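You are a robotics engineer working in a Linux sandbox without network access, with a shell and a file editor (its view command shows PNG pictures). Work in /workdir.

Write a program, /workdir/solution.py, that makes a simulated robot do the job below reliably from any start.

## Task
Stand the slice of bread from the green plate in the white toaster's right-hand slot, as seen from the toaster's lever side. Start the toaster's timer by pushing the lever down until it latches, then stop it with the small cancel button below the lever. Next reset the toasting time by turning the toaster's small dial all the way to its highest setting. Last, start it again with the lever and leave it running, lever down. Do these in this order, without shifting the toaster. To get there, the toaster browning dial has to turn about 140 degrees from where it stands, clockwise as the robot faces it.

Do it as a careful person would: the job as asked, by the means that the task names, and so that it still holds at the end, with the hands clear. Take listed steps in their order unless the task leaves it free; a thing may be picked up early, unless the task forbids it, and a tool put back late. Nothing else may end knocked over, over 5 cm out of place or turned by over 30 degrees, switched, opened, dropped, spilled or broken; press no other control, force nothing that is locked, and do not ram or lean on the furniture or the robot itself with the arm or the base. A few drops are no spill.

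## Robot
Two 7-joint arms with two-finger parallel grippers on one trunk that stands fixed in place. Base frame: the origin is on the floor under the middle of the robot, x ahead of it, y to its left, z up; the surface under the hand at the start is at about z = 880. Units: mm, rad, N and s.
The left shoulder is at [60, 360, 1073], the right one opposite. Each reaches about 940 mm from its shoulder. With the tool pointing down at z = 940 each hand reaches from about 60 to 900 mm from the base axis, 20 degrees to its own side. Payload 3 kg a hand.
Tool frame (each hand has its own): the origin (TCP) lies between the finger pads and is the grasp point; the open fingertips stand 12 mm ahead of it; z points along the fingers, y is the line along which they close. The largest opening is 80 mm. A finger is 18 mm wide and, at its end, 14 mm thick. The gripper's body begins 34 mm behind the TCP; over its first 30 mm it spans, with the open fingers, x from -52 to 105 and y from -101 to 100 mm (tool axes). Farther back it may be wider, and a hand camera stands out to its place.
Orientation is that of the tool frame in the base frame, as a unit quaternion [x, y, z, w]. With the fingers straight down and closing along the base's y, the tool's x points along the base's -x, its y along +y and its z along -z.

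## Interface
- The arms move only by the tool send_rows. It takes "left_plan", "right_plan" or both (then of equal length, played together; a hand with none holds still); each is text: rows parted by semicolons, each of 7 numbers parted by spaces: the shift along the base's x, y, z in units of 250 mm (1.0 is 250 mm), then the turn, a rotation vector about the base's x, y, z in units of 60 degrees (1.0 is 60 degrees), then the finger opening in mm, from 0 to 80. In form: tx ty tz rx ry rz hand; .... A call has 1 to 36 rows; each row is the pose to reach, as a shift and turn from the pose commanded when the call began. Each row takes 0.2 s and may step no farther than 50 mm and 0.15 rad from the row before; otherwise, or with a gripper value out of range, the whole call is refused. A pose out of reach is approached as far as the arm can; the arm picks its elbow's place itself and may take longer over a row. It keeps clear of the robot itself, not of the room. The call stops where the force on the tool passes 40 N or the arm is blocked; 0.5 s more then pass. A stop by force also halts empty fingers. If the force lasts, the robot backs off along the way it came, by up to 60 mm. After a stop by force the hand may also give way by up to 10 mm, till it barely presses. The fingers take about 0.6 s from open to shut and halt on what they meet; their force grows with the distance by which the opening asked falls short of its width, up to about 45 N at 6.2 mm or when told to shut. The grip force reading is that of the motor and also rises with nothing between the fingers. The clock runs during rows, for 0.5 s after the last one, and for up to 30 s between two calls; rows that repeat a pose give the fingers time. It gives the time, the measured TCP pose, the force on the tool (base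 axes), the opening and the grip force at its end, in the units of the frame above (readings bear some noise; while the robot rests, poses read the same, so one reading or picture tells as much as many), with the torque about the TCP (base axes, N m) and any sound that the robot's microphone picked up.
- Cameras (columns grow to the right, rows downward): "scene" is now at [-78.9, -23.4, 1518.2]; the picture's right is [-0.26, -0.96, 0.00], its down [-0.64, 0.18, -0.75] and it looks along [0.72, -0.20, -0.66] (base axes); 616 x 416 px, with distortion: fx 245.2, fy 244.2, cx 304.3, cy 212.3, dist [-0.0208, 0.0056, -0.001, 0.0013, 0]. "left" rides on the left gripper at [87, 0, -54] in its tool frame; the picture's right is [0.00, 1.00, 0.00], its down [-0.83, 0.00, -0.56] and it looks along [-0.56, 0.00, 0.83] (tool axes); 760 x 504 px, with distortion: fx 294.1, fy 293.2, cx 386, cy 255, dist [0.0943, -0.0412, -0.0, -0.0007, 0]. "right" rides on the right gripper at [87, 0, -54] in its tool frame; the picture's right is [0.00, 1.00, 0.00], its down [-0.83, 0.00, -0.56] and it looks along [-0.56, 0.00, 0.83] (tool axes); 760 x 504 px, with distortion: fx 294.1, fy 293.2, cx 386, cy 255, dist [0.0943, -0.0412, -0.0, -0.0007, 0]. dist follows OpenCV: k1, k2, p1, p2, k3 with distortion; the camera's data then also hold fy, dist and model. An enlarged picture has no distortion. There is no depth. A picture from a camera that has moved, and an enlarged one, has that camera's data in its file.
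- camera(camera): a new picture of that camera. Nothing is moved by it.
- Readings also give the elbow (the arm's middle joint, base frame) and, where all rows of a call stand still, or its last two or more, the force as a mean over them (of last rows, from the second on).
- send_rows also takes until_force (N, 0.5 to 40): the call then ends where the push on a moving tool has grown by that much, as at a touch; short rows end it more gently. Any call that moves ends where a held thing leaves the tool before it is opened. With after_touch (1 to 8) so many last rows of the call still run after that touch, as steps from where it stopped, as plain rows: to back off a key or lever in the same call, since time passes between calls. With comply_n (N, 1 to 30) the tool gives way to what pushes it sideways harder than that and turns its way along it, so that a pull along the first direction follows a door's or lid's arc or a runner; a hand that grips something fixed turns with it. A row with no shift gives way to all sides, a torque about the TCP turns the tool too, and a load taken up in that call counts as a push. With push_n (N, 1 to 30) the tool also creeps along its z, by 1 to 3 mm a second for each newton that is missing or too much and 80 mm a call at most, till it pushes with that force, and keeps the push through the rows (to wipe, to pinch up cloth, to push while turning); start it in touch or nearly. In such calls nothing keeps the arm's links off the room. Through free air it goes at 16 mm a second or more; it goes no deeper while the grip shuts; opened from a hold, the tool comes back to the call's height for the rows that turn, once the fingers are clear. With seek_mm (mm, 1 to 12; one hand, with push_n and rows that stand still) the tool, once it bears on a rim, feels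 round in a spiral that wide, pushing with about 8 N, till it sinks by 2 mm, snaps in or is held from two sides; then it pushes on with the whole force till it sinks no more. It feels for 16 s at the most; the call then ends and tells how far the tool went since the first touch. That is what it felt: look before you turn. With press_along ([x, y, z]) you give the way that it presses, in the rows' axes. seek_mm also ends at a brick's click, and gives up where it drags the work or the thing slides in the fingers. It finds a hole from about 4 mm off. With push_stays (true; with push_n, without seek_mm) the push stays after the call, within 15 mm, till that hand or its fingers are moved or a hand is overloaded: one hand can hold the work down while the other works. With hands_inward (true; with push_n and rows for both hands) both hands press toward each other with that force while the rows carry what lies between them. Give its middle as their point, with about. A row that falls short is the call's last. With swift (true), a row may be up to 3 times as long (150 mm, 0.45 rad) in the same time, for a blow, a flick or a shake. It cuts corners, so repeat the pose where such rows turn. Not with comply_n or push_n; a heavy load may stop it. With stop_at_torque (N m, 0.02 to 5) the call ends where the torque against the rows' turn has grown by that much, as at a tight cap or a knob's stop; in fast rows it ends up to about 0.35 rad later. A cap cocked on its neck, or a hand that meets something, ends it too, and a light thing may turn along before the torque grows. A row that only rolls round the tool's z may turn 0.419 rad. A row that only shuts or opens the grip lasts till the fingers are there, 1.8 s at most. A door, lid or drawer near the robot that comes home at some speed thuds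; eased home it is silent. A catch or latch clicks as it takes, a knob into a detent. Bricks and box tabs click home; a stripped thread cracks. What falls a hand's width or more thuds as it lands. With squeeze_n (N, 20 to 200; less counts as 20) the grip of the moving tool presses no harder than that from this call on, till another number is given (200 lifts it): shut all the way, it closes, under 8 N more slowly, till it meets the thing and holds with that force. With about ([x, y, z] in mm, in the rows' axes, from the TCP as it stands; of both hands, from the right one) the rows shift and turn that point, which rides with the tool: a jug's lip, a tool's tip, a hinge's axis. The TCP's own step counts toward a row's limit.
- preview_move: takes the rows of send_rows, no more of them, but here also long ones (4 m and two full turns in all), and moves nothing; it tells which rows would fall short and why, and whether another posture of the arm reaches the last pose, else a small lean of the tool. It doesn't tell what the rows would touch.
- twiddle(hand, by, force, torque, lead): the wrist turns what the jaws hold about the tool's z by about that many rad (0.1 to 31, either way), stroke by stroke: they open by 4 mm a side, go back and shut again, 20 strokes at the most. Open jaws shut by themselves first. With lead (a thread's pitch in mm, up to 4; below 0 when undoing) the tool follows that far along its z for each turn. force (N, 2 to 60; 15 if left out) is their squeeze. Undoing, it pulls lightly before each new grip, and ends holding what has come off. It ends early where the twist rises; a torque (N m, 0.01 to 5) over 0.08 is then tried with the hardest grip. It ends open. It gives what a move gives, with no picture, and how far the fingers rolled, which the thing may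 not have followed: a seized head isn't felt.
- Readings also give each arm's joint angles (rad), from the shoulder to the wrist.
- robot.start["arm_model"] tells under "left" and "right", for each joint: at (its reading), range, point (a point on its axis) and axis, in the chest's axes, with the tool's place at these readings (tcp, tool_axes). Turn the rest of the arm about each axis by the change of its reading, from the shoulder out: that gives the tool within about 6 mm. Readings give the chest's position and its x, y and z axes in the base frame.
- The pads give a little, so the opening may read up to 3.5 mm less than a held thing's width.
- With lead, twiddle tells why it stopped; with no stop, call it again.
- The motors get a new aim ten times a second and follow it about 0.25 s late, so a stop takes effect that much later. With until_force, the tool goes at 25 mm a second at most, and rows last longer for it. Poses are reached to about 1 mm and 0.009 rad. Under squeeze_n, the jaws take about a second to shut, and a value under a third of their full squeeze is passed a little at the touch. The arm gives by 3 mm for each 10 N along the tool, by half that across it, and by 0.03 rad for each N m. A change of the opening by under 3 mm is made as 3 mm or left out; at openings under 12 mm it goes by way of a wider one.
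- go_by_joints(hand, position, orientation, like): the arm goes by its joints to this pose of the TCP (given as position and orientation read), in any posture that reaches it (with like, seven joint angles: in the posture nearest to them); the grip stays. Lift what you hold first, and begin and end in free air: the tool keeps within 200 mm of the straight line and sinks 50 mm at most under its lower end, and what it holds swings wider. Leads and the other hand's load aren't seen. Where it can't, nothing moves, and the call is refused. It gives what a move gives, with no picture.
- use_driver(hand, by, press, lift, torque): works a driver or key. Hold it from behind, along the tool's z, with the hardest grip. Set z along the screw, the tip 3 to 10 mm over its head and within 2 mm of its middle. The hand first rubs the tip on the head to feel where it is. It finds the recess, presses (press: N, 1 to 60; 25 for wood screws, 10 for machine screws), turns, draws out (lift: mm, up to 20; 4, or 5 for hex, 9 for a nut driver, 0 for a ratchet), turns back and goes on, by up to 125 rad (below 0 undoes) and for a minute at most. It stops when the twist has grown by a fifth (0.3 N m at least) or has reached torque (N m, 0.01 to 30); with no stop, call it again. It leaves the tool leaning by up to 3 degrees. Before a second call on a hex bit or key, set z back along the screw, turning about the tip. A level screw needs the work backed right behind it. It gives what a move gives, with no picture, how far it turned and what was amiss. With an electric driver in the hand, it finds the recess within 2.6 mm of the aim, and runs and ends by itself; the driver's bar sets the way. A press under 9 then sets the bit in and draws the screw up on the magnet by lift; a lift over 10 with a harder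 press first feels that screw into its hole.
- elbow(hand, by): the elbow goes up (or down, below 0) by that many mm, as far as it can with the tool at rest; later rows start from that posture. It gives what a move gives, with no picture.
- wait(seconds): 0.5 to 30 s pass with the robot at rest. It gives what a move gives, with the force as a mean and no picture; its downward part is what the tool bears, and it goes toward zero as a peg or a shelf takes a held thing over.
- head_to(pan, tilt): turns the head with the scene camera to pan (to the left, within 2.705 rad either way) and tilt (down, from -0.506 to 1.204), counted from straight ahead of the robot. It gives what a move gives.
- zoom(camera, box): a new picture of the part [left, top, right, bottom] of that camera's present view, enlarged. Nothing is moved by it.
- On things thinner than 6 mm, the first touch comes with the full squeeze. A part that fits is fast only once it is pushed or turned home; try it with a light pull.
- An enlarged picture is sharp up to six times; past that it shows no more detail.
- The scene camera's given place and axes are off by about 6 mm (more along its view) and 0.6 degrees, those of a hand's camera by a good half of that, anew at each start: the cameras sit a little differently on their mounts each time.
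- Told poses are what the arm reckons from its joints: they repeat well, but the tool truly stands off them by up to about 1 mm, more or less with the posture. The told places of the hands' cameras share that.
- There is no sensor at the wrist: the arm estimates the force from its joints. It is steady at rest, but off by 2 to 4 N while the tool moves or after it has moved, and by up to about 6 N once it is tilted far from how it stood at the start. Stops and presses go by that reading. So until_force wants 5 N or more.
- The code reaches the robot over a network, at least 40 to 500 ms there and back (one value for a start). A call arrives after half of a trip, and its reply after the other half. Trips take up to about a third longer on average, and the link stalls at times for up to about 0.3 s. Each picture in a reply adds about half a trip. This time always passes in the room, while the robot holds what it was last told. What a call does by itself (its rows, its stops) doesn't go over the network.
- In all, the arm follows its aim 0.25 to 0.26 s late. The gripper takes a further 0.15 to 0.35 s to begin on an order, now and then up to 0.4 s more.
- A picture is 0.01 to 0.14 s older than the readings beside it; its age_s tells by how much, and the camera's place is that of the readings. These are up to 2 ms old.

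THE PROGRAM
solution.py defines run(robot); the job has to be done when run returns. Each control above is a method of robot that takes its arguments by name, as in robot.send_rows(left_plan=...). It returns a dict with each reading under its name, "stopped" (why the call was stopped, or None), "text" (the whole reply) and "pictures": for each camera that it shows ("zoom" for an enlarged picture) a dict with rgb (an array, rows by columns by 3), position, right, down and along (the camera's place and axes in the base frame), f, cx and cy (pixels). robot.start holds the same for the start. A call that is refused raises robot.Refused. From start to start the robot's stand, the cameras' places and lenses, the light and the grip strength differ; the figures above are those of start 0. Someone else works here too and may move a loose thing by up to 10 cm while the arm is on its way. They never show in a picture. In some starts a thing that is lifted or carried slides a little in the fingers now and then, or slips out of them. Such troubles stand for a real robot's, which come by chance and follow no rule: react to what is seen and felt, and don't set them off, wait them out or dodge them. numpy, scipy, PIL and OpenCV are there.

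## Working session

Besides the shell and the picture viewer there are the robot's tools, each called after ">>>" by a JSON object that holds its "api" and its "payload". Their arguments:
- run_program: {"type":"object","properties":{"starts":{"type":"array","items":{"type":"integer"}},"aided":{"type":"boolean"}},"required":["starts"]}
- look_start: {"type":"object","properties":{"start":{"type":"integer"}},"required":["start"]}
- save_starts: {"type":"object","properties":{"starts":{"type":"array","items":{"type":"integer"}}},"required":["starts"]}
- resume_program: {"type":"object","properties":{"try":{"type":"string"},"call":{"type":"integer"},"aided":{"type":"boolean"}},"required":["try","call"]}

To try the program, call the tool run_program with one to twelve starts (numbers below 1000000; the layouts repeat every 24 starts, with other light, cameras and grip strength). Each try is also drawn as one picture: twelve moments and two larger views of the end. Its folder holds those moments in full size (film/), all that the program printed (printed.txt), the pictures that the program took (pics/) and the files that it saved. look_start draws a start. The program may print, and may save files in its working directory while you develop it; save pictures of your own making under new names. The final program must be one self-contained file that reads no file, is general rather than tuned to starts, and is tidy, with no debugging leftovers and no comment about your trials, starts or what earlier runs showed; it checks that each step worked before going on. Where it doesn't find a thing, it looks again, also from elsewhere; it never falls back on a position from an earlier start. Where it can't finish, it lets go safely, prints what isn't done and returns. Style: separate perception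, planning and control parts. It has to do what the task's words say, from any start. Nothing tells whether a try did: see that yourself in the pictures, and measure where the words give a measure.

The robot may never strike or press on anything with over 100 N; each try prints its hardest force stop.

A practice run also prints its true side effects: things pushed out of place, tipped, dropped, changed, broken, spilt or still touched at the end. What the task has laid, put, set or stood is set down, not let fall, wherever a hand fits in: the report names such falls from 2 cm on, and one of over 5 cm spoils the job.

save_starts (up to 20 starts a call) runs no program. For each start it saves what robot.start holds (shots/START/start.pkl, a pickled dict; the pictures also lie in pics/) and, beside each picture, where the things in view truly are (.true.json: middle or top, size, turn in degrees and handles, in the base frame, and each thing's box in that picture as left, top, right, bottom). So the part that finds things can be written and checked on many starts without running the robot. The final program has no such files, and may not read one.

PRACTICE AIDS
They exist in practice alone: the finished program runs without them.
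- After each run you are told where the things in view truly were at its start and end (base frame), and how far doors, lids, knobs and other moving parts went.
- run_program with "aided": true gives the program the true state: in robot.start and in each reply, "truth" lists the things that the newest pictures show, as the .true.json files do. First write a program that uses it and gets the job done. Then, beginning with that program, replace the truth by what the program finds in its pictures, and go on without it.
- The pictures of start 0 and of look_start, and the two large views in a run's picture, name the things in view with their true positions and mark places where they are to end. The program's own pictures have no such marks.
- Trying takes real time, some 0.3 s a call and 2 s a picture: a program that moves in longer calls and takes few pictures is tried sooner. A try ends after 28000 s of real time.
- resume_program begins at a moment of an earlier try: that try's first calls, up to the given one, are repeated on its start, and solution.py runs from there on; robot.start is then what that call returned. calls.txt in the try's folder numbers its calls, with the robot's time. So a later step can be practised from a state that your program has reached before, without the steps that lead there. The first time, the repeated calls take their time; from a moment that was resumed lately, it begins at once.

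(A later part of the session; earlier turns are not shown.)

```bash
cd /workdir; cat src/d_bread.py src/e_plan.py
```

```text
# ---- the plate, the counter and the bread ------------------------------------------------------------

def is_green(rgb):
    red, green, blue = np.moveaxis(rgb, -1, 0)
    return (green > 1.7 * red + 8) & (green > 1.15 * blue + 4)


def find_plate(view, around, reach):
    """The middle of the green plate, from the circle of its rim."""
    step = max(1.0, reach / 200)
    grid = sheet(lifted(around, Worktop.RIM_Z), X, Y, reach, reach, step)
    green = is_green(view.sample(grid))
    half = Worktop.PLATE_RADIUS + 20
    radius = np.linalg.norm(sheet(0 * X, X, Y, half, half, step), axis=-1) - Worktop.PLATE_RADIUS
    inner, outer = (radius > -20) & (radius < 0), (radius > 0) & (radius < 20)
    match = cv2.filter2D(green.astype(np.float32), -1, inner / inner.sum() - outer / outer.sum(),
                         borderType=cv2.BORDER_CONSTANT)
    if match.max() < 0.3:
        return None
    centre = grid[np.unravel_index(np.argmax(blur(match, 1.0)), match.shape)]
    rim = grid[green & ~ndimage.binary_erosion(green)]
    rim = rim[np.abs(np.linalg.norm(rim - centre, axis=1) - Worktop.PLATE_RADIUS) < 12, :2]
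    circle = optimize.least_squares(lambda c: np.linalg.norm(rim - c[:2], axis=1) - c[2],
                                    [*centre[:2], Worktop.PLATE_RADIUS], loss="cauchy").x
    return vec(*circle[:2], Worktop.RIM_Z)


def find_counter_edge(view, around):
    """A point on the counter's front edge and the way inward: where the stone's speckle begins."""
    best = (0.0, None)
    for yaw in np.arange(-24, 25, 2):
        grid = sheet(lifted(around, COUNTER_Z), heading(yaw), heading(yaw + 90), 260, 260, 2.0)
        colours = view.sample(grid)
        brightness = np.log(colours.sum(-1) + 40)
        speckle = np.minimum(np.abs(brightness - cv2.medianBlur(brightness, 5)), 0.1)
        speckle *= colours[..., 1] > 0.6 * colours[..., 0]
        usable = ndimage.binary_erosion(view.shows(grid) & ~is_green(colours), iterations=3)
        total, count = (np.convolve(rows.sum(1), np.ones(10), "valid") for rows in (speckle * usable, usable))
        level = total / np.maximum(count, 1)
        rise = np.where(np.minimum(count[10:], count[:-10]) > 500, (level[10:] + 0.01) / (level[:-10] + 0.01), 0)
        row = int(np.argmax(rise))
        if rise[row] > best[0]:
            best = (rise[row], (grid[row + 10, grid.shape[1] // 2], heading(yaw)))
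    return best[1] if best[0] > 1.8 else None


def slice_from_outline(outline):
    """Centre, axis and size of a roughly rectangular outline."""
    sides = (np.roll(outline, -12, 0) - outline)[:, :2] @ (1, 1j)
    yaw = float(np.degrees(np.angle(np.sum(np.abs(sides) * np.exp(4j * np.angle(sides)))) / 4))
    own = turn(Z, -yaw).apply(outline)
    low, high = own.min(0), own.max(0)
    return Bread(turn(Z, yaw).apply((low + high) / 2), yaw, *(high - low)[:2])


def find_bread(view, plane, reach):
    """The slice whose upper face lies in a plane, within reach of its origin: pale, slice-sized, crust-rimmed."""
    step = max(1.0, reach / 250)
    grid = sheet(plane.position, plane.axis(X), plane.axis(Y), reach, reach, step)
    colours, shown = view.sample(grid), view.shows(grid)
    stone = shown & ~is_green(colours)
    if stone.sum() < 500:
        return None
    red, green, blue = np.moveaxis(colours + 1, -1, 0)
    ground = np.median(red[stone])
    found = []
    for level in (1.35, 1.7, 2.1):
        for whitest in (0.92, 0.8):
            pale = (red > level * ground) & (green > 0.45 * red) & (green < 1.08 * red) & (blue < whitest * red)
            for part in blobs(opened(pale, int(15 / step) | 1)):
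                part = ndimage.binary_fill_holes(part)
                area = part.sum() * step ** 2
                if not 0.7 < area / Bread.AREA < 1.35 or not shown[ndimage.binary_dilation(part)].all():
                    continue
                bread = slice_from_outline(grid[border(part)])
                inside = ndimage.binary_erosion(part, iterations=int(8 / step))
                crust_rimmed = np.median((blue / red)[border(part)]) < 0.9 * np.median((blue / red)[inside])
                if crust_rimmed and 85 < min(bread.length, bread.width) and max(bread.length, bread.width) < 130:
                    found.append((area / (bread.length * bread.width), bread))
    return max(found, key=lambda entry: entry[0])[1] if found else None


def still_lies(view, bread, face):
    """Whether a slice is where it was seen: pale just inside its outline, darker just outside."""
    half = vec(bread.length, bread.width, 0) / 2
    contrasts = []
    for outward, across in ((X, Y), (-X, Y), (Y, X), (-Y, X)):
        edge = outward * half + line(-0.4 * across * half, 0.4 * across * half, 15)
        band = np.array([face.point(edge + offset * outward) for offset in (-17, -13, 8, 11)])
        shown = view.shows(band).all(0)
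        if shown.sum() >= 4:
            red = view.sample(band)[:, shown, 0]
            contrasts.append(red[:2].mean() / (red[2:].mean() + 1))
    return len(contrasts) >= 2 and min(contrasts) > 1.3


def crust_offset(view, start, end, across):
    """How far along across, from the line between two points, a slice is seen edge-on; None if none is."""
    offsets = np.arange(-40, 40.1, 0.5)
    colours = view.sample(line(start, end, 25)[:, None] + offsets[:, None] * across)
    red, green, blue = np.moveaxis(colours + 1, -1, 0)
    crust = (green > 0.42 * red) & (green < 0.85 * red) & (blue < 0.6 * green) & (red > 20)
    profile = np.median(crust * (red - blue), axis=0)
    inside = ndimage.uniform_filter1d(profile, 23)
    beside = np.maximum(np.roll(inside, 30), np.roll(inside, -30))
    best = np.argmax(np.where(np.abs(offsets) <= 25, inside - beside, -np.inf))
    return offsets[best] if inside[best] > 1.5 * beside[best] + 10 else None


def hanging_offset(view, hand, upper, lower):
    """How far to the hand's left the held slice hangs, between two depths under the grip."""
    near_edge = hand.position - 50 * np.cross(hand.axis(Y), Z)
    return crust_offset(view, near_edge - upper * Z, near_edge - lower * Z, hand.axis(Y))


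def stands_in_right_slot(view, toaster):
    """Whether a slice's edge runs along the right slot, above the toaster's top."""
    start, end = (toaster.point(vec(inward, -Toaster.SLOT_OFFSET, Toaster.HEIGHT + 35)) for inward in (95, 160))
    return crust_offset(view, start, end, toaster.axis(Y)) is not None


# ======================================================================================================
# Planning
# ======================================================================================================

OPEN = 80.0
PUSH_OPENING = 24.0
PINCH_OPENING, PINCH_SHUT = 38.0, 5.0
RELEASE_OPENING = 60.0
BUTTON_OPENING = 30.0
DIAL_OPENING, DIAL_SHUT = 34.0, 19.0

TIP_AHEAD = 12.0
TIP_CORNER = 14.5
FINGER_THICKNESS = 14.0
CAMERA_PLACE = vec(87.0, 0.0, -54.0)

OVERHANG = 31.0
PINCH_STRETCH = 5.0
SLOT_LEAN = 34.0
FRONT_LEAN = 44.0
DIAL_STROKE = (-20.0, 10.0)

RIGHT_REST = Pose(vec(540, -380, 1230), fingers_down())
LEFT_REST = Pose(vec(390, 250, 1190), fingers_down())
LEVEL = Rotation.from_matrix(np.column_stack([Y, Z, X]))
LEVEL_POSTURE = [1.1, 0.5, 0.1, 2.35, -2.2, 1.6, 1.3]


def route(start, waypoints, step, eased):
    """Poses through the waypoints, at most step apart; eased ones start and end slowly."""
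    corners = [start, *waypoints]
    gaps = [a.gap(b) for a, b in zip(corners, corners[1:])]
    marks = np.cumsum([0.0] + [max(distance / step, angle / 7.5, 1e-3) for distance, angle in gaps])
    count = int(np.ceil(marks[-1] * (1.5 if eased else 1.0)))
    shares = np.arange(1, count + 1) / count
    if eased:
        shares = shares ** 2 * (3 - 2 * shares)
    places = np.interp(shares * marks[-1], marks, np.arange(len(corners)))
    legs = np.minimum(places.astype(int), len(gaps) - 1)
    return [corners[leg].blend(corners[leg + 1], place - leg) for leg, place in zip(legs, places)]


def camera_above(point, height):
    """The hand pose that puts its camera straight above a point."""
    rotation = fingers_down(-12.0)
    return Pose(point + height * Z - rotation.apply(CAMERA_PLACE), rotation)


# ---- getting the slice off the plate -----------------------------------------------------------------

def upper_face(bread, worktop):
    """The plane of the slice's upper face, as it bridges the highest points under its two halves."""
    near, far = np.linspace(-bread.length / 2, -1, 28)[:, None], np.linspace(1, bread.length / 2, 28)
    near_height, far_height = worktop.height(bread.along(near)), worktop.height(bread.along(far))
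    slopes = (far_height - near_height) / (far - near)
    heights = near_height - slopes * near
    resting = np.argmax(heights)
    sagging_tilt = 0.8 * np.clip(np.degrees(np.arctan(slopes.flat[resting])), -17, 17)
    return Pose(lifted(bread.centre, max(heights.flat[resting], COUNTER_Z) + Bread.THICKNESS),
                turn(Z, bread.yaw) * turn(Y, -sagging_tilt))


def overhang(bread, worktop):
    """How far the slice's near end juts past the plate's rim, or past the counter's edge where the rim is far
    from that; below 0 while it is short of there."""
    distances = np.arange(bread.length / 2, -600, -1.0)
    points = bread.along(distances)
    on_plate = worktop.from_plate(points) <= Worktop.PLATE_RADIUS
    ledge = np.argmax(worktop.depth(points) < 0)
    if on_plate.any():
        rim = np.flatnonzero(on_plate)[-1]
        if worktop.depth(points[rim]) < 22:
            ledge = rim
    return bread.length / 2 + distances[ledge]


def push_poses(bread, worktop, distance):
    """Fingertip poses that slide the slice toward the robot from behind, just clear of what it lies on."""
    yaw = np.clip(bread.yaw, -15, 20)
    rear = bread.along(bread.length / 2)
    footprint = sheet(0 * X, heading(yaw), heading(yaw + 90), 9, PUSH_OPENING / 2 + FINGER_THICKNESS, 2.0)
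    poses = []
    for travel in np.linspace(22, 9 - distance, int(distance / 4) + 5):
        point = rear + travel * heading(yaw)
        floor = max(worktop.height(point + footprint).max(), COUNTER_Z)
        poses.append(Pose(lifted(point, floor + 3 + TIP_AHEAD), fingers_down(yaw=yaw)))
    return poses


def pinch_depth(bread, worktop):
    """How far in from the slice's end the grip can go with the fingertips clear of the ledge."""
    return float(np.clip(overhang(bread, worktop) - TIP_AHEAD - 7, 7, 16))


def pinch_pose(bread, worktop):
    """The level grip on the jutting end, slanted so that the slice later hangs square under the leaning hand."""
    face = upper_face(bread, worktop)
    point = face.point(vec(pinch_depth(bread, worktop) - bread.length / 2, 0, -Bread.THICKNESS / 2))
    slant = np.clip(bread.yaw - SLOT_LEAN, -45, 0) - bread.yaw
    return Pose(point, face.rotation * turn(Z, slant) * LEVEL)


def standby_pose(point, worktop):
    """Where the level hand waits, out in front of the counter's edge, across from a point."""
    place = point - worktop.inward * (worktop.depth(point) + 100)
    return Pose(lifted(place, COUNTER_Z + 45), turn(Z, -20) * LEVEL)


def lift_poses(grip, bread):
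    """Raise the gripped end round the far one until the slice hangs."""
    far_end = lifted(bread.along(bread.length / 2), grip.position[2] - 12)
    return [grip.turned(turn(heading(bread.yaw + 90), angle), far_end).shifted(0.25 * angle * Z)
            for angle in range(0, 85, 7)]


# ---- working the toaster -----------------------------------------------------------------------------

def toaster_pose(toaster, place, lean):
    """A hand pose, leaning toward the toaster, at a place given in the toaster's frame."""
    return Pose(toaster.point(np.array(place, float)), fingers_down(lean, toaster.yaw))


def slot_pose(toaster, height, inward=125.0, left=0.0):
    """The hand in line with the right slot, at a height over the counter."""
    return toaster_pose(toaster, (inward, left - Toaster.SLOT_OFFSET, height), SLOT_LEAN)


def top_view_pose(toaster):
    return toaster_pose(toaster, (20, 0, Toaster.HEIGHT + 155), 15.0)


def front_view_pose(toaster):
    return toaster_pose(toaster, (-90, 0, 112), FRONT_LEAN)


def face_pose(toaster, gap):
    """Shut fingertips that far from the bare face between dial and button."""
    return toaster_pose(toaster, (-TIP_CORNER - gap, 2, Toaster.DIAL[2] + 6), FRONT_LEAN)


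def lever_pose(toaster, drop, gap=6.0):
    """Shut fingertips on the lever when it is down by drop, a gap from the face."""
    height = Toaster.LEVER_UP[2] + Toaster.LEVER_HALF_HEIGHT + TIP_CORNER - drop
    return toaster_pose(toaster, (-TIP_CORNER - gap, 0, height), FRONT_LEAN)


def button_pose(toaster, gap):
    """The right fingertip that far from the button; the hand stays beside the way of the rising lever."""
    offset = vec(-TIP_CORNER - gap, (BUTTON_OPENING + FINGER_THICKNESS) / 2, 2)
    return toaster_pose(toaster, Toaster.BUTTON + offset, FRONT_LEAN)


def dial_pose(toaster, roll, back=0.0):
    """The fingertips to both sides of the dial, rolled clockwise round its axis and drawn back."""
    upright = toaster_pose(toaster, Toaster.DIAL + (-5 - back, 0, 2.5), FRONT_LEAN)
    return upright.turned(turn(toaster.axis(X), roll), toaster.point(Toaster.DIAL))


def dial_strokes(angle):
    """Equal strokes, as rolls from and to, that add up to angle."""
    first, last = DIAL_STROKE
    count = int(np.ceil(angle / (last - first)))
    share = angle / count / (last - first)
    return [(first * share, last * share)] * count
```

```bash
cd /workdir; cat src/f_control.py src/g_job.py; cat dev/hook.py; cat dev/lib.py
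```

```text
# ======================================================================================================
# Control
# ======================================================================================================

class Link:
    """The robot and its newest readings."""

    def __init__(self, robot):
        self.robot = robot
        self.readings = dict(robot.start)

    def call(self, control, **arguments):
        try:
            reply = getattr(self.robot, control)(**arguments)
        except self.robot.Refused as refusal:
            raise Trouble(f"{control} was refused: {refusal}") from refusal
        self.readings.update(reply)
        return reply

    def picture(self, camera):
        return self.call("camera", camera=camera)["pictures"][camera]


class Arm:
    """One arm with its gripper and camera."""

    def __init__(self, link, side):
        self.link, self.side = link, side
        self.aim = self.pose
        self.aim_is_guess = False
        self.opening = min(OPEN, self.reading("grip_width"))
        self.camera_shift = np.zeros(3)

    def reading(self, name):
        return self.link.readings[f"{self.side}_{name}"]

    @property
    def pose(self):
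        return Pose(np.array(self.reading("position"), float), Rotation.from_quat(self.reading("orientation")))

    @property
    def pinches(self):
        """Whether something soft is between the nearly shut fingers."""
        return abs(self.opening - PINCH_SHUT) < 1 and self.reading("grasp_force") > 0.7

    def calibrate(self, picture):
        shift = camera_shift(View(picture), self.pose, self.reading("grip_width"))
        if shift is not None:
            self.camera_shift = shift
        return shift is not None

    def view(self, picture=None):
        picture = picture or self.link.picture(self.side)
        return View(picture, self.pose.rotation.apply(self.camera_shift))

    def close_view(self, points):
        """An enlarged view of the part of the picture around the points."""
        reply = self.link.call("zoom", camera=self.side, box=self.view().box(points))
        return self.view(reply["pictures"]["zoom"])

    def send(self, poses, **stops):
        """Play one call's rows; gives why they ended early, or None."""
        rows = [[*(pose.position - self.aim.position) / 250,
                 *(pose.rotation * self.aim.rotation.inv()).as_rotvec() / np.radians(60), self.opening]
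                for pose in poses]
        plan = ";".join(" ".join(f"{value:.5f}" for value in row) for row in rows)
        reply = self.link.call("send_rows", **{f"{self.side}_plan": plan}, **stops)
        why = reply["stopped"] or ("out of reach" if "out of reach" in reply["text"] else None)
        self.aim = self.pose if why or self.aim_is_guess else poses[-1]
        self.aim_is_guess = bool(why)
        return why

    def move(self, *waypoints, opening=None, step=40.0, touch=None):
        """Go through the waypoints; with touch (N), gives False where a push of that size ends the way.

        The robot may report a soft thing as gone while it is still held, so that stop doesn't end the way;
        the grip force tells afterwards."""
        if opening is not None:
            self.opening = opening
        poses = route(self.aim, waypoints, step, eased=touch is None)
        stops = {} if touch is None else {"until_force": touch}
        for _ in range(len(poses) + 3):
            why = self.send(poses[:36], **stops)
            if why is None:
                poses = poses[36:]
                if not poses:
                    return True
            elif "left the tool" in why:
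                nearest = int(np.argmin([sum(self.aim.gap(pose)) for pose in poses[:36]]))
                poses = route(self.aim, poses[min(nearest + 1, len(poses) - 1):], step, eased=touch is None)
            elif touch is not None and why != "out of reach":
                return False
            else:
                raise Trouble(f"the {self.side} arm stopped: {why}")
        raise Trouble(f"the {self.side} arm doesn't get to its goal")

    def swing(self, pose, posture):
        """Go to a pose by the joints, into the posture nearest to the given one."""
        reply = self.link.call("go_by_joints", hand=self.side, position=pose.position.tolist(),
                               orientation=pose.rotation.as_quat().tolist(), like=posture)
        self.aim = self.pose if reply["stopped"] else pose
        if self.pose.gap(pose)[0] > 5:
            raise Trouble(f"the {self.side} arm doesn't get into its posture")

    def back_out(self, distance):
        self.move(self.aim.shifted(-distance * self.aim.axis(Z)))

    def grip(self, opening):
        self.opening = opening
        for _ in range(3):
            if self.send([self.aim] * 3) is None:
                return


# ======================================================================================================
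# The job
# ======================================================================================================

class Job:
    """The steps of the task, each with its check."""

    def __init__(self, robot):
        self.link = Link(robot)
        self.left, self.right = Arm(self.link, "left"), Arm(self.link, "right")
        self.start_view = View(robot.start["pictures"]["scene"])
        self.toaster = self.front_seen = self.plate = self.worktop = self.bread = None
        self.lift = []

    # ---- finding things ----

    def rest(self):
        self.right.move(RIGHT_REST, opening=OPEN)
        self.left.move(self.left.aim.shifted(max(0.0, 1100 - self.left.aim.position[2]) * Z), LEFT_REST,
                       opening=OPEN)

    def overviews(self):
        """Views of the counter: the first one, then with the arms aside and the head turned, then from the hands."""
        yield self.start_view
        self.rest()
        for pan in (0.0, -0.45, 0.45):
            self.link.call("head_to", pan=pan, tilt=0.72)
            yield View(self.link.picture("scene"))
        yield self.left.view()
        yield self.right.view()

    def survey(self):
        pictures = self.link.robot.start["pictures"]
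        for arm in (self.left, self.right):
            if not arm.calibrate(pictures[arm.side]):
                self.rest()
                arm.calibrate(self.link.picture(arm.side))
        self.right.move(RIGHT_REST, opening=OPEN)
        for view in self.overviews():
            if self.plate is None:
                self.plate = find_plate(view, vec(600, 0, 0), 500)
            if self.toaster is None and (guess := find_toaster(view)):
                self.left.move(top_view_pose(guess), opening=OPEN)
                self.toaster = locate_slots(self.left.view(), guess)
                self.left.move(LEFT_REST)
            if self.toaster is not None and self.plate is not None:
                return
        raise Trouble(f"the {'green plate' if self.toaster else 'toaster'} isn't to be seen")

    def find_slice(self):
        """Look down with the right hand for the slice, the plate and the counter's edge."""
        self.rest()
        at_rim = self.plate - (Worktop.PLATE_RADIUS - 15) * X
        before_toaster = lifted(self.toaster.point(vec(-190, -40, 0)), Worktop.RIM_Z)
        edge = self.bread = None
        for place in (at_rim, at_rim - 70 * X, (at_rim + before_toaster) / 2, before_toaster, at_rim + 110 * X):
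            self.right.move(camera_above(place, 280))
            view = self.right.view()
            self.follow_plate(view)
            edge = edge or find_counter_edge(view, place)
            self.bread = self.bread or find_bread(view, Pose(lifted(place + 60 * X, 898), turn(Z, 0)), 300)
            if edge and self.bread:
                self.worktop = Worktop(*edge, self.plate)
                return
        raise Trouble("the slice isn't to be seen on the plate or the counter" if edge
                      else "the counter's edge isn't to be seen")

    def follow_plate(self, view):
        plate = find_plate(view, self.plate, 240)
        if plate is not None:
            self.plate = plate

    def measure_slice(self, expected):
        """Measure the slice from straight above its near end."""
        self.right.move(camera_above(lifted(expected.along(-expected.length / 2), Worktop.RIM_Z), 250), opening=OPEN)
        view = self.right.view()
        self.follow_plate(view)
        self.worktop.plate = self.plate
        for _ in range(2):
            expected = find_bread(view, upper_face(expected, self.worktop), 200)
            if expected is None:
                raise BreadLost("the slice isn't where it was expected")
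        self.bread = expected

    def slice_unmoved(self):
        return still_lies(self.right.view(), self.bread, upper_face(self.bread, self.worktop))

    # ---- the slice ----

    def load_slice(self):
        for attempts_left in range(4, -1, -1):
            try:
                self.find_slice()
                self.slide_to_ledge()
                self.insert(self.pick_up())
                return
            except BreadLost:
                if not attempts_left:
                    raise
                self.let_go()

    def slide_to_ledge(self):
        """A slice this thin and soft is taken by its faces: slide it until one end juts out."""
        standby = standby_pose(self.bread.centre, self.worktop)
        self.right.move(RIGHT_REST)
        self.left.swing(standby.shifted(vec(30, 30, 125)), LEVEL_POSTURE)
        self.left.move(standby, opening=PINCH_OPENING)
        expected = self.bread
        for _ in range(8):
            self.measure_slice(expected)
            missing = OVERHANG - overhang(self.bread, self.worktop)
            if missing < 3.5:
                return
            distance = min(missing - 2 * (missing > 20), 100)
            expected = replace(self.bread, centre=self.bread.along(-distance)) if self.push(distance) else self.bread
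        raise BreadLost("the slice doesn't slide to the edge")

    def push(self, distance):
        poses = push_poses(self.bread, self.worktop, distance)
        self.right.move(poses[0].shifted(70 * Z), opening=PUSH_OPENING)
        if not self.slice_unmoved():
            return False
        self.right.move(poses[0].shifted(20 * Z))
        pushed = self.right.move(*poses, step=4.5, touch=8)
        end = self.right.aim
        self.right.move(end.shifted(vec(5, 0, 2)), end.shifted(vec(8, 0, 70)))
        return pushed

    def pick_up(self):
        """Pinch the jutting end and lift; gives how far the slice hangs under the grip."""
        grip = pinch_pose(self.bread, self.worktop)
        self.left.move(grip.shifted(-45 * grip.axis(Z)))
        if not self.slice_unmoved():
            raise BreadLost("the slice has moved")
        self.left.move(grip, step=5, touch=7)
        self.right.move(RIGHT_REST)
        self.left.grip(PINCH_SHUT)
        self.check_pinch()
        self.lift = lift_poses(self.left.aim, self.bread)
        self.left.move(*self.lift, step=25)
        self.check_pinch()
        self.lift.append(Pose(lifted(self.lift[-1].position, COUNTER_Z + 240), slot_pose(self.toaster, 0).rotation))
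        self.left.move(self.lift[-1], step=25)
        self.check_pinch()
        return self.bread.length - pinch_depth(self.bread, self.worktop) + PINCH_STRETCH

    def check_pinch(self):
        if not self.left.pinches:
            raise BreadLost("the slice isn't between the fingers")

    def insert(self, hang):
        clear = Toaster.HEIGHT + hang + 18
        self.left.move(slot_pose(self.toaster, clear, -30, Toaster.SLOT_OFFSET), step=25)
        self.toaster = locate_slots(self.left.view(), self.toaster) or self.toaster
        self.check_pinch()
        for _ in range(3):
            self.left.move(slot_pose(self.toaster, clear), step=20)
            offset = self.steady_offset()
            entered = slot_pose(self.toaster, Toaster.HEIGHT + hang - 20, left=-offset)
            self.left.move(slot_pose(self.toaster, clear, left=-offset), entered, step=10)
            self.left.move(slot_pose(self.toaster, Toaster.SLOT_FLOOR + hang), step=10)
            offset = hanging_offset(self.left.view(), self.left.pose, 10, 28)
            self.check_pinch()
            if offset is not None and abs(offset) < 9:
                break
        else:
            self.left.move(slot_pose(self.toaster, clear), step=20)
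            raise Trouble("the slice doesn't go into the slot")
        self.left.grip(RELEASE_OPENING)
        self.left.move(slot_pose(self.toaster, Toaster.HEIGHT + 85))
        for inward in (30, 0):
            self.left.move(slot_pose(self.toaster, Toaster.HEIGHT + 125, inward), opening=OPEN)
            if stands_in_right_slot(self.left.view(), self.toaster):
                return
        raise BreadLost("the slice doesn't stand in the right slot")

    def steady_offset(self):
        """How far to the left the slice's lower part hangs, once it has stopped swinging."""
        seen = []
        for _ in range(6):
            offset = hanging_offset(self.left.view(), self.left.pose, 65, 88)
            self.check_pinch()
            seen += [] if offset is None else [offset]
            if len(seen) > 1 and abs(seen[-1] - seen[-2]) <= 1.5:
                break
        return float(np.clip(np.mean(seen[-2:]), -10, 10)) if seen else 0.0

    def let_go(self):
        """Lay a slice that is still held back where it was taken, and draw both hands out."""
        if self.left.pinches and self.lift:
            self.left.move(self.left.aim.shifted(max(0.0, 1195 - self.left.aim.position[2]) * Z),
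                           Pose(lifted(self.lift[-1].position, 1195), self.lift[-1].rotation), step=25)
            self.left.move(*self.lift[::-1], step=25)
        self.left.grip(max(self.left.opening, PINCH_OPENING))
        self.left.back_out(60)
        if self.right.aim.position[2] < 1050:
            self.right.back_out(100)

    # ---- the controls ----

    def find_controls(self):
        """Place the toaster sideways by a close look at its controls, and lengthwise by touching its face."""
        for _ in range(2):
            self.left.move(top_view_pose(self.toaster).shifted(-70 * self.toaster.axis(X)), opening=OPEN)
            self.toaster = locate_slots(self.left.view(), self.toaster) or self.toaster
            front = front_view_pose(self.toaster)
            self.left.move(front.shifted(150 * Z), front)
            self.front_seen = locate_controls(self.left.view(), self.toaster)
            if self.front_seen:
                break
        else:
            raise Trouble("the toaster's controls aren't to be seen")
        self.toaster = self.toaster.moved(self.toaster.local(self.front_seen.position) * Y)
        self.left.move(face_pose(self.toaster, 50), face_pose(self.toaster, 14), opening=0)
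        for attempt in range(4):
            free = self.left.move(face_pose(self.toaster, -12), step=1, touch=5)
            error = self.toaster.local(self.left.pose.position)[0] + TIP_CORNER
            self.toaster = self.toaster.moved(error * X)
            self.left.move(face_pose(self.toaster, 5))
            if attempt and not free and abs(error) < 1.5:
                self.left.move(face_pose(self.toaster, 50))
                return
        raise Trouble("the toaster's face can't be felt")

    def lever_is(self, wanted):
        """Look at the front; if the toaster has been moved, find it anew."""
        for lower in (0, 12):
            self.left.move(front_view_pose(self.toaster).shifted(-lower * Z), opening=OPEN)
            view = self.left.view()
            seen = locate_controls(view, self.toaster)
            if seen is None or np.any(np.abs(self.front_seen.local(seen.position)) > (8, 2.5, 1)):
                self.find_controls()
            elif (travel := lever_travel(view, self.toaster)) is not None:
                return travel > 0.85 if wanted == "down" else travel < 0.25
        return False

    def start_toaster(self):
        if self.front_seen is None:
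            self.find_controls()
        for gap in (6, 4, 4):
            above = lever_pose(self.toaster, -25, gap)
            self.left.move(lever_pose(self.toaster, -25, 50), above, opening=0)
            self.left.move(lever_pose(self.toaster, Toaster.LEVER_TRAVEL, gap), step=5, touch=20)
            self.left.back_out(20)
            self.left.move(self.left.aim.shifted(-35 * self.toaster.axis(X)))
            if self.lever_is("down"):
                return
        raise Trouble("the lever doesn't latch")

    def cancel(self):
        for beyond in (0.5, 2.0, 3.5):
            self.left.move(button_pose(self.toaster, 45), button_pose(self.toaster, 5), opening=BUTTON_OPENING)
            self.left.move(button_pose(self.toaster, -Toaster.BUTTON_TRAVEL - beyond), step=1, touch=6 + beyond)
            self.left.move(button_pose(self.toaster, 45))
            if self.lever_is("up"):
                return
        raise Trouble("the cancel button doesn't release the lever")

    def read_dial(self):
        for back in (35, 20, 55):
            self.left.move(dial_pose(self.toaster, 0, back), opening=DIAL_OPENING)
            setting = dial_setting(self.left.close_view(self.toaster.point(ring(Toaster.DIAL, 30))), self.toaster)
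            if setting is not None:
                return setting
        raise Trouble("the dial's mark isn't to be seen")

    def turn_dial(self):
        """Turn a little past the highest setting, so that the dial ends against its stop."""
        setting = self.read_dial()
        for _ in range(4):
            strokes = dial_strokes(max(Toaster.DIAL_HIGHEST - setting, 0) + 8)
            self.left.move(dial_pose(self.toaster, strokes[0][0], 18))
            for first, last in strokes:
                self.left.move(dial_pose(self.toaster, first), step=4)
                self.left.grip(DIAL_SHUT)
                self.left.move(*(dial_pose(self.toaster, roll) for roll in np.linspace(first, last, 6)), step=0.3)
                self.left.grip(DIAL_OPENING)
            self.left.move(dial_pose(self.toaster, strokes[-1][1], 18))
            setting = self.read_dial()
            if setting > Toaster.DIAL_HIGHEST - 5:
                self.left.move(front_view_pose(self.toaster))
                return
        raise Trouble(f"the dial stays at {setting:.0f} of {Toaster.DIAL_HIGHEST:.0f} degrees")

    def stand_clear(self):
        self.left.move(front_view_pose(self.toaster).shifted(150 * Z - 50 * self.toaster.axis(X)))


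def run(robot):
    job = Job(robot)
    steps = [("find the toaster and the plate", job.survey),
             ("stand the slice in the right slot", job.load_slice),
             ("start the toaster", job.start_toaster),
             ("stop it with the cancel button", job.cancel),
             ("turn the dial to its highest setting", job.turn_dial),
             ("start it again", job.start_toaster),
             ("take the hand away", job.stand_clear)]
    for index, (_, step) in enumerate(steps):
        try:
            step()
        except Trouble as trouble:
            print(f"Stopped: {trouble}. Not done: {'; '.join(name for name, _ in steps[index:])}.")
            try:
                job.let_go()
            except Trouble as further:
                print(f"The hands could not be drawn back: {further}.")
            return
    print("Done: the slice is in the right slot and the toaster runs at its highest setting.")


# ---- dev hook ----
import pickle as _pk, traceback as _tb, sys as _sys
np.set_printoptions(precision=1, suppress=True, linewidth=220)
_LOG=open('log.txt','w')
def _log(*a): print(*a,file=_LOG,flush=True)
def _fmt(r):
    if isinstance(r,Toaster): return f'toaster {r.position[:2]} {r.yaw:.1f}'
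    if isinstance(r,Bread): return f'bread {r.centre} yaw {r.yaw:.1f} {r.length:.0f}x{r.width:.0f}'
    if isinstance(r,Pose): return f'pose {r.position}'
    return str(r)
def _wrap(n):
    f=globals()[n]
    def g(*a,**k):
        r=f(*a,**k); _log('   >',n,_fmt(r)); return r
    globals()[n]=g
for _n in 'camera_shift find_toaster locate_slots locate_controls lever_travel dial_setting find_plate find_counter_edge find_bread still_lies overhang pinch_pose hanging_offset stands_in_right_slot'.split():
    if _n in globals(): _wrap(_n)
class _Proxy:
    def __init__(s,r): s.r=r; s.start=r.start; s.Refused=r.Refused; s.n=0; s.last=dict(r.start)
    def __getattr__(s,name):
        def f(**k):
            r=getattr(s.r,name)(**k); s.n+=1; s.last.update(r)
            fr=_sys._getframe(); who=[]
            while fr:
                if type(fr.f_locals.get('self')).__name__=='Job': who.append(fr.f_code.co_name)
                fr=fr.f_back
            who=who[0] if who else ''
            h='left' if 'left_plan' in k or 'left' in (k.get('camera'),k.get('hand')) else 'right'
            if name in('camera','zoom'):
                pic=list(r['pictures'].values())[0]
                _pk.dump({'pic':pic,'read':{a:b for a,b in s.last.items() if a!='pictures'}},open(f'p{s.n:03d}_{who}_{k["camera"]}.pkl','wb'))
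                T={t['name']:t for t in r.get('truth') or []}
                _log(s.n,who,name,k['camera'],[(a[-5:],*T[a]['centre'],T[a].get('now','')) for a in ('slice of bread','toaster') if a in T])
            else:
                ex=[l[:110] for l in r['text'].split('\n') if 'heard' in l or 'reach' in l]
                _log(s.n,who,name[:4],h,k.get(h+'_plan','').count(';')+1,'t',r['time'],r[h+'_position'],'F',r[h+'_wrist_force'],'w',r[h+'_grip_width'],r[h+'_grasp_force'],(r['stopped'] or '')[:90],*ex)
            return r
        return f
_run=run
def run(robot):
    try: _run(_Proxy(robot))
    except Exception:
        _log(_tb.format_exc()); print(_tb.format_exc()[-300:])
import glob,pickle,json,sys,time
exec(''.join(open(f).read() for f in sorted(glob.glob('/workdir/src/*.py'))))
np.set_printoptions(precision=1, suppress=True, linewidth=200)
def shot(i):
    s=pickle.load(open(f'/workdir/shots/{i}/start.pkl','rb'))
    T={t['name']:t for c in ['scene','left','right'] for t in json.load(open(f'/workdir/shots/{i}/pics/000_{c}.true.json'))['things']}
    return s,T
def load(run,n):
    f=glob.glob(f'/workdir/runs/{run}/p{n:03d}_*.pkl')[0] if isinstance(n,int) else n
    d=pickle.load(open(f,'rb')); r=d['read']; h=f[:-4].split('_')[-1]
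    if h=='scene': return View(d['pic']),r,None,{t['name']:t for t in r.get('truth') or []}
    L=[l for l in open(f'/workdir/runs/{run}/log.txt') if 'camera_shift' in l]
    sh=np.array([float(x) for x in L[h=='right'].split('[')[1].split(']')[0].split()])
    P=Pose(np.array(r[h+'_position']),Rotation.from_quat(r[h+'_orientation']))
    return View(d['pic'],P.rotation.apply(sh)),r,P,{t['name']:t for t in r.get('truth') or []}
def pics(run,pat): return sorted(glob.glob(f'/workdir/runs/{run}/p*_{pat}.pkl'))
def runs(pat): return [d.split('/')[-1] for d in sorted(glob.glob('/workdir/runs/'+pat))]
```

```bash
cd /workdir; ls runs | tail -20; cat dev/t15.py; cat dev/kin.py; cat runs/014_start14/log.txt | cut -c1-200
```

```text
010_start1
010_start10
010_start2
010_start3
010_start4
010_start5
010_start6
010_start7
010_start8
010_start9
011_start11
011_start12
012_start11
013_start11
013_start12
013_start13
013_start18
014_start14
014_start15
014_start16
from lib import *
from kin import Kin
np.set_printoptions(precision=2)
s,T=shot(14); K=Kin(s,'left'); print(K.lim.T)
def cond(q):
    t,r,P,A=K.fk(q); J=np.r_[np.cross(A,t-P).T/300,A.T]; return np.linalg.svd(J)[1][-1]
for (x,y) in ((667.5,60),(717.5,60),(667.5,110)):
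    t=Toaster.at(x,y,0); print('toaster',x,y)
    for q0 in ([0.079,0.429,0.497,2.063,-1.651,0.538,1.955],[-0.717,0.84,1.279,2.204,-2.021,0.878,1.78],[-1.0,1.1,1.5,2.2,-2.1,1.1,1.6]):
        q=np.array(q0); o=[]
        for roll in (0,-10,-20,10,20):
            p=dial_pose(t,roll,0); q,e=K.ik(p.position,p.rotation,q); P=K.fk(q)[2]
            o.append(f'{roll}: q6 {q[5]:.2f} m {K.margin(q):.2f} c {cond(q):.2f} e{e:.0e}')
        print('  ',' | '.join(o),'elbow',P[3].round(),'wrist',P[5].round())
import numpy as np
from scipy.spatial.transform import Rotation as Rot
class Kin:
    def __init__(s,start,h):
        m=start['arm_model'][h]; s.at=np.array(m['at']); s.lim=np.array(m['range'])
        c=np.array(start['chest position']); A=np.array(start['chest axes']).T
        s.pt=np.array(m['point'])@A.T+c; s.ax=np.array(m['axis'])@A.T; s.ax/=np.linalg.norm(s.ax,axis=1)[:,None]
        s.tcp=A@np.array(m['tcp'])+c; s.R=Rot.from_matrix(A@np.array(m['tool_axes']).T).as_matrix()
    def fk(s,q):
        R=np.eye(3); t=np.zeros(3); P=[];A=[]
        for i in range(7):
            P.append(R@s.pt[i]+t); A.append(R@s.ax[i])
            x,y,z=s.ax[i]; K=np.array([[0,-z,y],[z,0,-x],[-y,x,0]]); a=q[i]-s.at[i]
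            r=np.eye(3)+np.sin(a)*K+(1-np.cos(a))*K@K
            t=t+R@(s.pt[i]-r@s.pt[i]); R=R@r
        return R@s.tcp+t,R@s.R,np.array(P),np.array(A)
    def ik(s,p,R,q0,it=80,bias=0.0):
        q=np.array(q0,float); mid=s.lim.mean(1); half=np.ptp(s.lim,axis=1)/2; Rm=R.as_matrix()
        for k in range(it):
            t,r,P,A=s.fk(q)
            e=np.r_[(p-t)/300,Rot.from_matrix(Rm@r.T).as_rotvec()]
            J=np.r_[np.cross(A,t-P).T/300,A.T]
            Ji=J.T@np.linalg.inv(J@J.T+1e-4*np.eye(6))
            dq=Ji@e
            if bias and k<it-10: dq+=(np.eye(7)-Ji@J)@(-bias*((q-mid)/half)**5)
            elif np.abs(e).max()<1e-4: break
            q=np.clip(q+dq*min(1,.3/max(np.abs(dq).max(),1e-9)),s.lim[:,0],s.lim[:,1])
        return q,np.abs(e).max()
    def margin(s,q): return min((q-s.lim[:,0]).min(),(s.lim[:,1]-q).min())
    def sols(s,p,R,n=20,seed=0):
        rng=np.random.default_rng(seed); out=[]
        for k in range(n):
            q0=s.at if k==0 else rng.uniform(s.lim[:,0],s.lim[:,1])
            q,e=s.ik(np.array(p,float),R,q0,bias=.5)
            if e<2e-3 and not any(np.abs(q-o).max()<.4 for o in out): out.append(q)
        return out
   > camera_shift [ 5.2 -0.8 -6.9]
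   > camera_shift [0.6 0.4 1.5]
1 survey send right 7 t 2.3 [539.3, -380.2, 1229.8] F [-0.2, 0.0, 0.1] w 80.0 0.0 
   > find_plate [ 506.  -110.3  905. ]
   > find_toaster toaster [660.2  60.1] 0.6
2 survey send left 9 t 5.5 [680.6, 60.0, 1224.5] F [-1.4, 0.2, 2.7] w 80.0 0.1 
3 survey camera left [('bread', 516.0, -109.0, 898.0, ''), ('aster', 802.0, 60.0, 975.0, '')]
   > locate_slots toaster [663.9  60. ] -0.4
4 survey send left 14 t 9.9 [389.8, 250.1, 1190.2] F [-1.0, 0.3, 1.8] w 80.0 0.0 
5 rest send right 1 t 11.0 [539.6, -379.8, 1229.9] F [0.1, -1.4, -0.2] w 80.0 0.0 
6 rest send left 1 t 12.1 [390.0, 250.0, 1190.2] F [-0.9, 0.4, 1.7] w 80.0 0.0 
7 find_slice send right 12 t 15.3 [485.3, -110.2, 1113.9] F [-0.3, -0.8, 0.8] w 80.0 0.0 
8 find_slice camera right [('bread', 516.0, -109.0, 898.0, '')]
   > find_plate [ 512.3 -110.7  905. ]
   > find_counter_edge (array([ 391. , -110.3,  880. ]), array([1., 0., 0.]))
   > find_bread bread [ 514.2 -110.8  898. ] yaw 10.6 118x111
9 slide_to_ledge send right 12 t 19.7 [539.5, -380.2, 1229.9] F [-1.2, 0.2, -1.7] w 80.0 0.0 
10 slide_to_ledge go_b left 1 t 23.6 [320.9, -81.5, 1049.9] F [0.5, -0.4, 0.3] w 80.0 0.1 
11 slide_to_ledge send left 5 t 25.5 [290.9, -110.7, 925.2] F [0.2, -0.8, 0.8] w 38.4 0.0 
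12 measure_slice send right 12 t 28.8 [530.2, -121.6, 1084.0] F [-1.0, -1.3, 2.2] w 80.0 0.1 
13 measure_slice camera right [('bread', 516.0, -109.0, 898.0, ''), ('aster', 802.0, 60.0, 975.0, '')]
   > find_plate [ 512.7 -111.   905. ]
   > find_bread bread [ 513.6 -111.2  903. ] yaw 10.1 113x108
   > find_bread bread [ 513.1 -111.3  903. ] yaw 10.0 113x108
   > overhang -52.948618803123736
14 push send right 5 t 31.4 [590.0, -97.7, 984.6] F [-2.8, -1.6, 0.5] w 24.5 0.1 
15 slice_unmoved camera right [('bread', 516.0, -109.0, 898.0, ''), ('aster', 802.0, 60.0, 975.0, '')]
   > still_lies True
16 push send right 2 t 33.2 [590.5, -98.0, 934.9] F [-1.6, -2.5, -0.6] w 24.5 0.0 
17 push send right 26 t 39.3 [497.5, -114.4, 905.9] F [0.5, -2.3, 0.0] w 24.5 0.0 
18 push send right 3 t 40.8 [504.8, -114.6, 975.9] F [-0.4, 0.4, -0.5] w 24.5 0.0 
19 measure_slice send right 5 t 42.6 [450.5, -135.2, 1084.2] F [1.0, -0.7, -0.2] w 79.4 0.0 
20 measure_slice camera right [('bread', 435.0, -123.0, 906.0, ''), ('aster', 802.0, 60.0, 975.0, '')]
   > find_plate [ 511.3 -111.   905. ]
   > find_bread bread [ 431.4 -125.2  912.3] yaw 10.2 111x111
   > find_bread bread [ 431.4 -125.2  912.1] yaw 10.0 111x110
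   > overhang 27.1829962815533
21 push send right 5 t 45.3 [507.8, -111.4, 976.3] F [0.1, -1.9, 0.8] w 24.3 0.1 
22 slice_unmoved camera right [('bread', 435.0, -123.0, 906.0, ''), ('aster', 802.0, 60.0, 975.0, '')]
   > still_lies True
23 push send right 2 t 47.2 [507.7, -111.4, 925.9] F [-0.3, -1.0, 0.8] w 24.3 0.2 
24 push send right 9 t 49.8 [490.9, -114.7, 905.9] F [-1.1, -1.0, 0.6] w 24.3 0.0 
25 push send right 3 t 51.3 [498.9, -114.6, 976.0] F [0.2, -2.3, 1.3] w 24.3 0.0 
26 measure_slice send right 5 t 53.1 [446.5, -136.0, 1083.9] F [0.0, -0.2, 1.3] w 79.8 0.1 
27 measure_slice camera right [('bread', 429.0, -125.0, 906.0, ''), ('aster', 802.0, 60.0, 975.0, '')]
   > find_plate [ 511.  -111.1  905. ]
   > find_bread bread [ 425.4 -127.3  912.9] yaw 10.0 112x108
   > find_bread bread [ 425.7 -126.6  912.7] yaw 10.2 112x109
   > overhang 32.89315480945129
   > overhang 32.89315480945129
   > pinch_pose pose [ 383.9 -134.2  912.5]
28 pick_up send left 2 t 55.4 [343.1, -115.6, 917.6] F [-0.7, 0.0, 1.2] w 38.4 0.2 
29 slice_unmoved camera right [('bread', 429.0, -125.0, 906.0, ''), ('aster', 802.0, 60.0, 975.0, '')]
   > still_lies True
30 pick_up send left 10 t 58.8 [384.4, -133.8, 912.9] F [-0.1, 0.7, -0.3] w 38.4 0.1 
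31 pick_up send right 12 t 62.1 [540.0, -380.1, 1230.2] F [-1.0, -1.1, 1.0] w 79.8 0.1 
32 pick_up send left 3 t 64.0 [383.8, -133.7, 912.2] F [0.2, 1.6, 0.9] w 5.5 3.5 
33 pick_up send left 17 t 67.0 [423.9, -126.4, 992.0] F [0.4, -1.1, 0.9] w 5.1 1.2 stopped in row 10 (left hand): the held thing left the tool; the commanded pose is now the
34 pick_up send left 8 t 69.8 [482.2, -116.2, 1020.9] F [0.2, -0.7, -0.6] w 5.3 1.3 
35 pick_up send left 16 t 73.8 [482.5, -116.4, 1120.4] F [0.5, -1.3, 0.7] w 5.3 1.0 
   > overhang 32.89315480945129
36 insert send left 15 t 77.8 [634.4, 60.2, 1190.6] F [-0.9, 0.3, -1.1] w 5.3 1.4 
37 insert camera left [('bread', 634.0, 59.0, 1140.0, ''), ('aster', 802.0, 60.0, 975.0, '')]
   > locate_slots toaster [666.2  59.4] -0.9
38 insert send left 12 t 81.7 [791.4, 29.2, 1190.6] F [-0.8, -0.6, 0.4] w 5.3 1.1 
39 steady_offset camera left [('bread', 791.0, 28.0, 1140.0, ''), ('aster', 802.0, 60.0, 975.0, '')]
   > hanging_offset -5.0
40 steady_offset camera left [('bread', 791.0, 30.0, 1141.0, ''), ('aster', 802.0, 60.0, 975.0, '')]
   > hanging_offset -2.0
41 steady_offset camera left [('bread', 791.0, 29.0, 1141.0, ''), ('aster', 802.0, 60.0, 975.0, '')]
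   > hanging_offset -3.5
42 insert send left 7 t 85.8 [791.3, 32.5, 1152.7] F [0.0, 0.1, 3.0] w 5.3 1.3 
43 insert send left 8 t 88.3 [790.5, 29.1, 1102.2] F [-0.6, 0.5, 2.5] w 5.3 1.6 
44 insert camera left [('bread', 791.0, 29.0, 1055.0, ''), ('aster', 802.0, 60.0, 975.0, '')]
   > hanging_offset -5.0
45 insert send left 3 t 91.2 [790.5, 29.2, 1102.2] F [-0.8, 0.6, 2.2] w 59.5 0.0 
46 insert send left 2 t 92.4 [790.7, 29.4, 1154.6] F [-0.2, -1.8, 0.9] w 59.5 0.0 
47 insert send left 4 t 94.0 [696.2, 30.4, 1194.5] F [-0.1, -1.0, 1.6] w 79.4 0.0 
48 insert camera left [('bread', 791.0, 28.0, 1055.0, ''), ('aster', 802.0, 60.0, 975.0, '')]
   > stands_in_right_slot True
49 find_controls send left 4 t 96.2 [616.3, 60.1, 1224.7] F [2.0, 0.8, 2.3] w 79.4 0.1 
50 find_controls camera left [('bread', 791.0, 28.0, 1055.0, ''), ('aster', 802.0, 60.0, 975.0, '')]
   > locate_slots toaster [664.3  52.6] 1.7
51 find_controls send left 12 t 100.2 [574.2, 49.5, 991.9] F [-1.6, -0.4, 1.8] w 79.4 0.1 
52 find_controls camera left [('bread', 791.0, 28.0, 1055.0, ''), ('aster', 802.0, 60.0, 975.0, '')]
   > locate_controls toaster [664.6  58.7] 1.7
53 find_controls send left 5 t 102.6 [635.8, 59.7, 923.9] F [-1.4, -1.7, 1.1] w 0.0 26.4 
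54 find_controls send left 26 t 107.4 [653.6, 60.2, 923.8] F [0.2, -0.6, 2.6] w 0.0 26.6 stopped in row 20 (left hand): the force on the tool changed by as much as was asked; the 
55 find_controls send left 1 t 108.6 [648.9, 60.2, 923.8] F [0.0, -1.3, 0.3] w 0.0 26.3 
56 find_controls send left 17 t 111.1 [653.4, 60.3, 924.1] F [-1.1, 0.3, 3.9] w 0.0 26.7 stopped in row 8 (left hand): the force on the tool changed by as much as was asked; the c
57 find_controls send left 1 t 112.2 [649.1, 60.1, 924.2] F [-0.6, -0.3, 1.9] w 0.0 26.2 
58 find_controls send left 2 t 113.5 [602.6, 59.0, 923.6] F [0.0, 0.9, 1.3] w 0.0 25.7 
59 start_toaster send left 8 t 116.0 [646.4, 57.9, 1084.0] F [-2.6, -1.0, 1.7] w 0.0 26.2 
60 start_toaster send left 21 t 121.1 [646.9, 58.5, 982.4] F [1.5, -1.7, 3.1] w 0.0 25.6 
61 start_toaster send left 1 t 122.2 [633.2, 58.4, 996.0] F [0.6, 0.2, 2.6] w 0.0 25.9 
62 start_toaster send left 2 t 123.5 [597.8, 56.5, 997.1] F [-0.2, -0.3, -0.2] w 0.0 26.0 
63 lever_is send left 1 t 125.1 [576.9, 56.3, 992.0] F [-1.2, 0.1, -0.9] w 80.0 0.0 
64 lever_is camera left [('bread', 792.0, 26.0, 979.0, ''), ('aster', 802.0, 60.0, 975.0, '')]
   > locate_controls toaster [667.6  59.6] 1.7
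   > lever_travel 1.0263157894736843
65 cancel send left 5 t 127.5 [641.9, 109.9, 919.3] F [-2.2, -0.6, 1.0] w 30.2 0.1 
66 cancel send left 8 t 130.0 [648.5, 110.1, 919.6] F [-2.7, -0.1, 3.5] w 30.2 0.0  heard: pop
67 cancel send left 2 t 131.3 [601.9, 109.1, 920.0] F [0.2, -1.3, 3.3] w 30.2 0.1 
68 lever_is send left 4 t 132.9 [576.9, 56.2, 991.9] F [-0.3, -0.6, 2.4] w 80.0 0.0 
69 lever_is camera left [('bread', 792.0, 25.0, 1054.0, ''), ('aster', 802.0, 60.0, 975.0, '')]
   > locate_controls toaster [665.5  58.8] 1.7
   > lever_travel 0.06578947368421052
70 read_dial send left 4 t 135.2 [616.9, 27.4, 921.0] F [0.0, 0.8, 1.6] w 34.4 0.2 
71 read_dial camera left [('bread', 792.0, 25.0, 1054.0, ''), ('aster', 802.0, 60.0, 975.0, '')]
72 read_dial zoom left [('bread', 792.0, 25.0, 1054.0, ''), ('aster', 802.0, 60.0, 975.0, '')]
   > dial_setting 97.0
73 turn_dial send left 4 t 138.1 [619.0, 28.2, 910.3] F [1.8, -0.3, 3.8] w 34.4 0.1 stopped in row 3 (left hand): the force on the tool passed its limit at 40 N (the readings
74 let_go send left 3 t 139.5 [619.0, 28.2, 910.3] F [1.1, 0.3, 1.2] w 38.4 0.1 
75 let_go send left 3 t 141.0 [578.1, 30.9, 953.1] F [0.4, -2.9, 0.9] w 38.4 0.0 
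```

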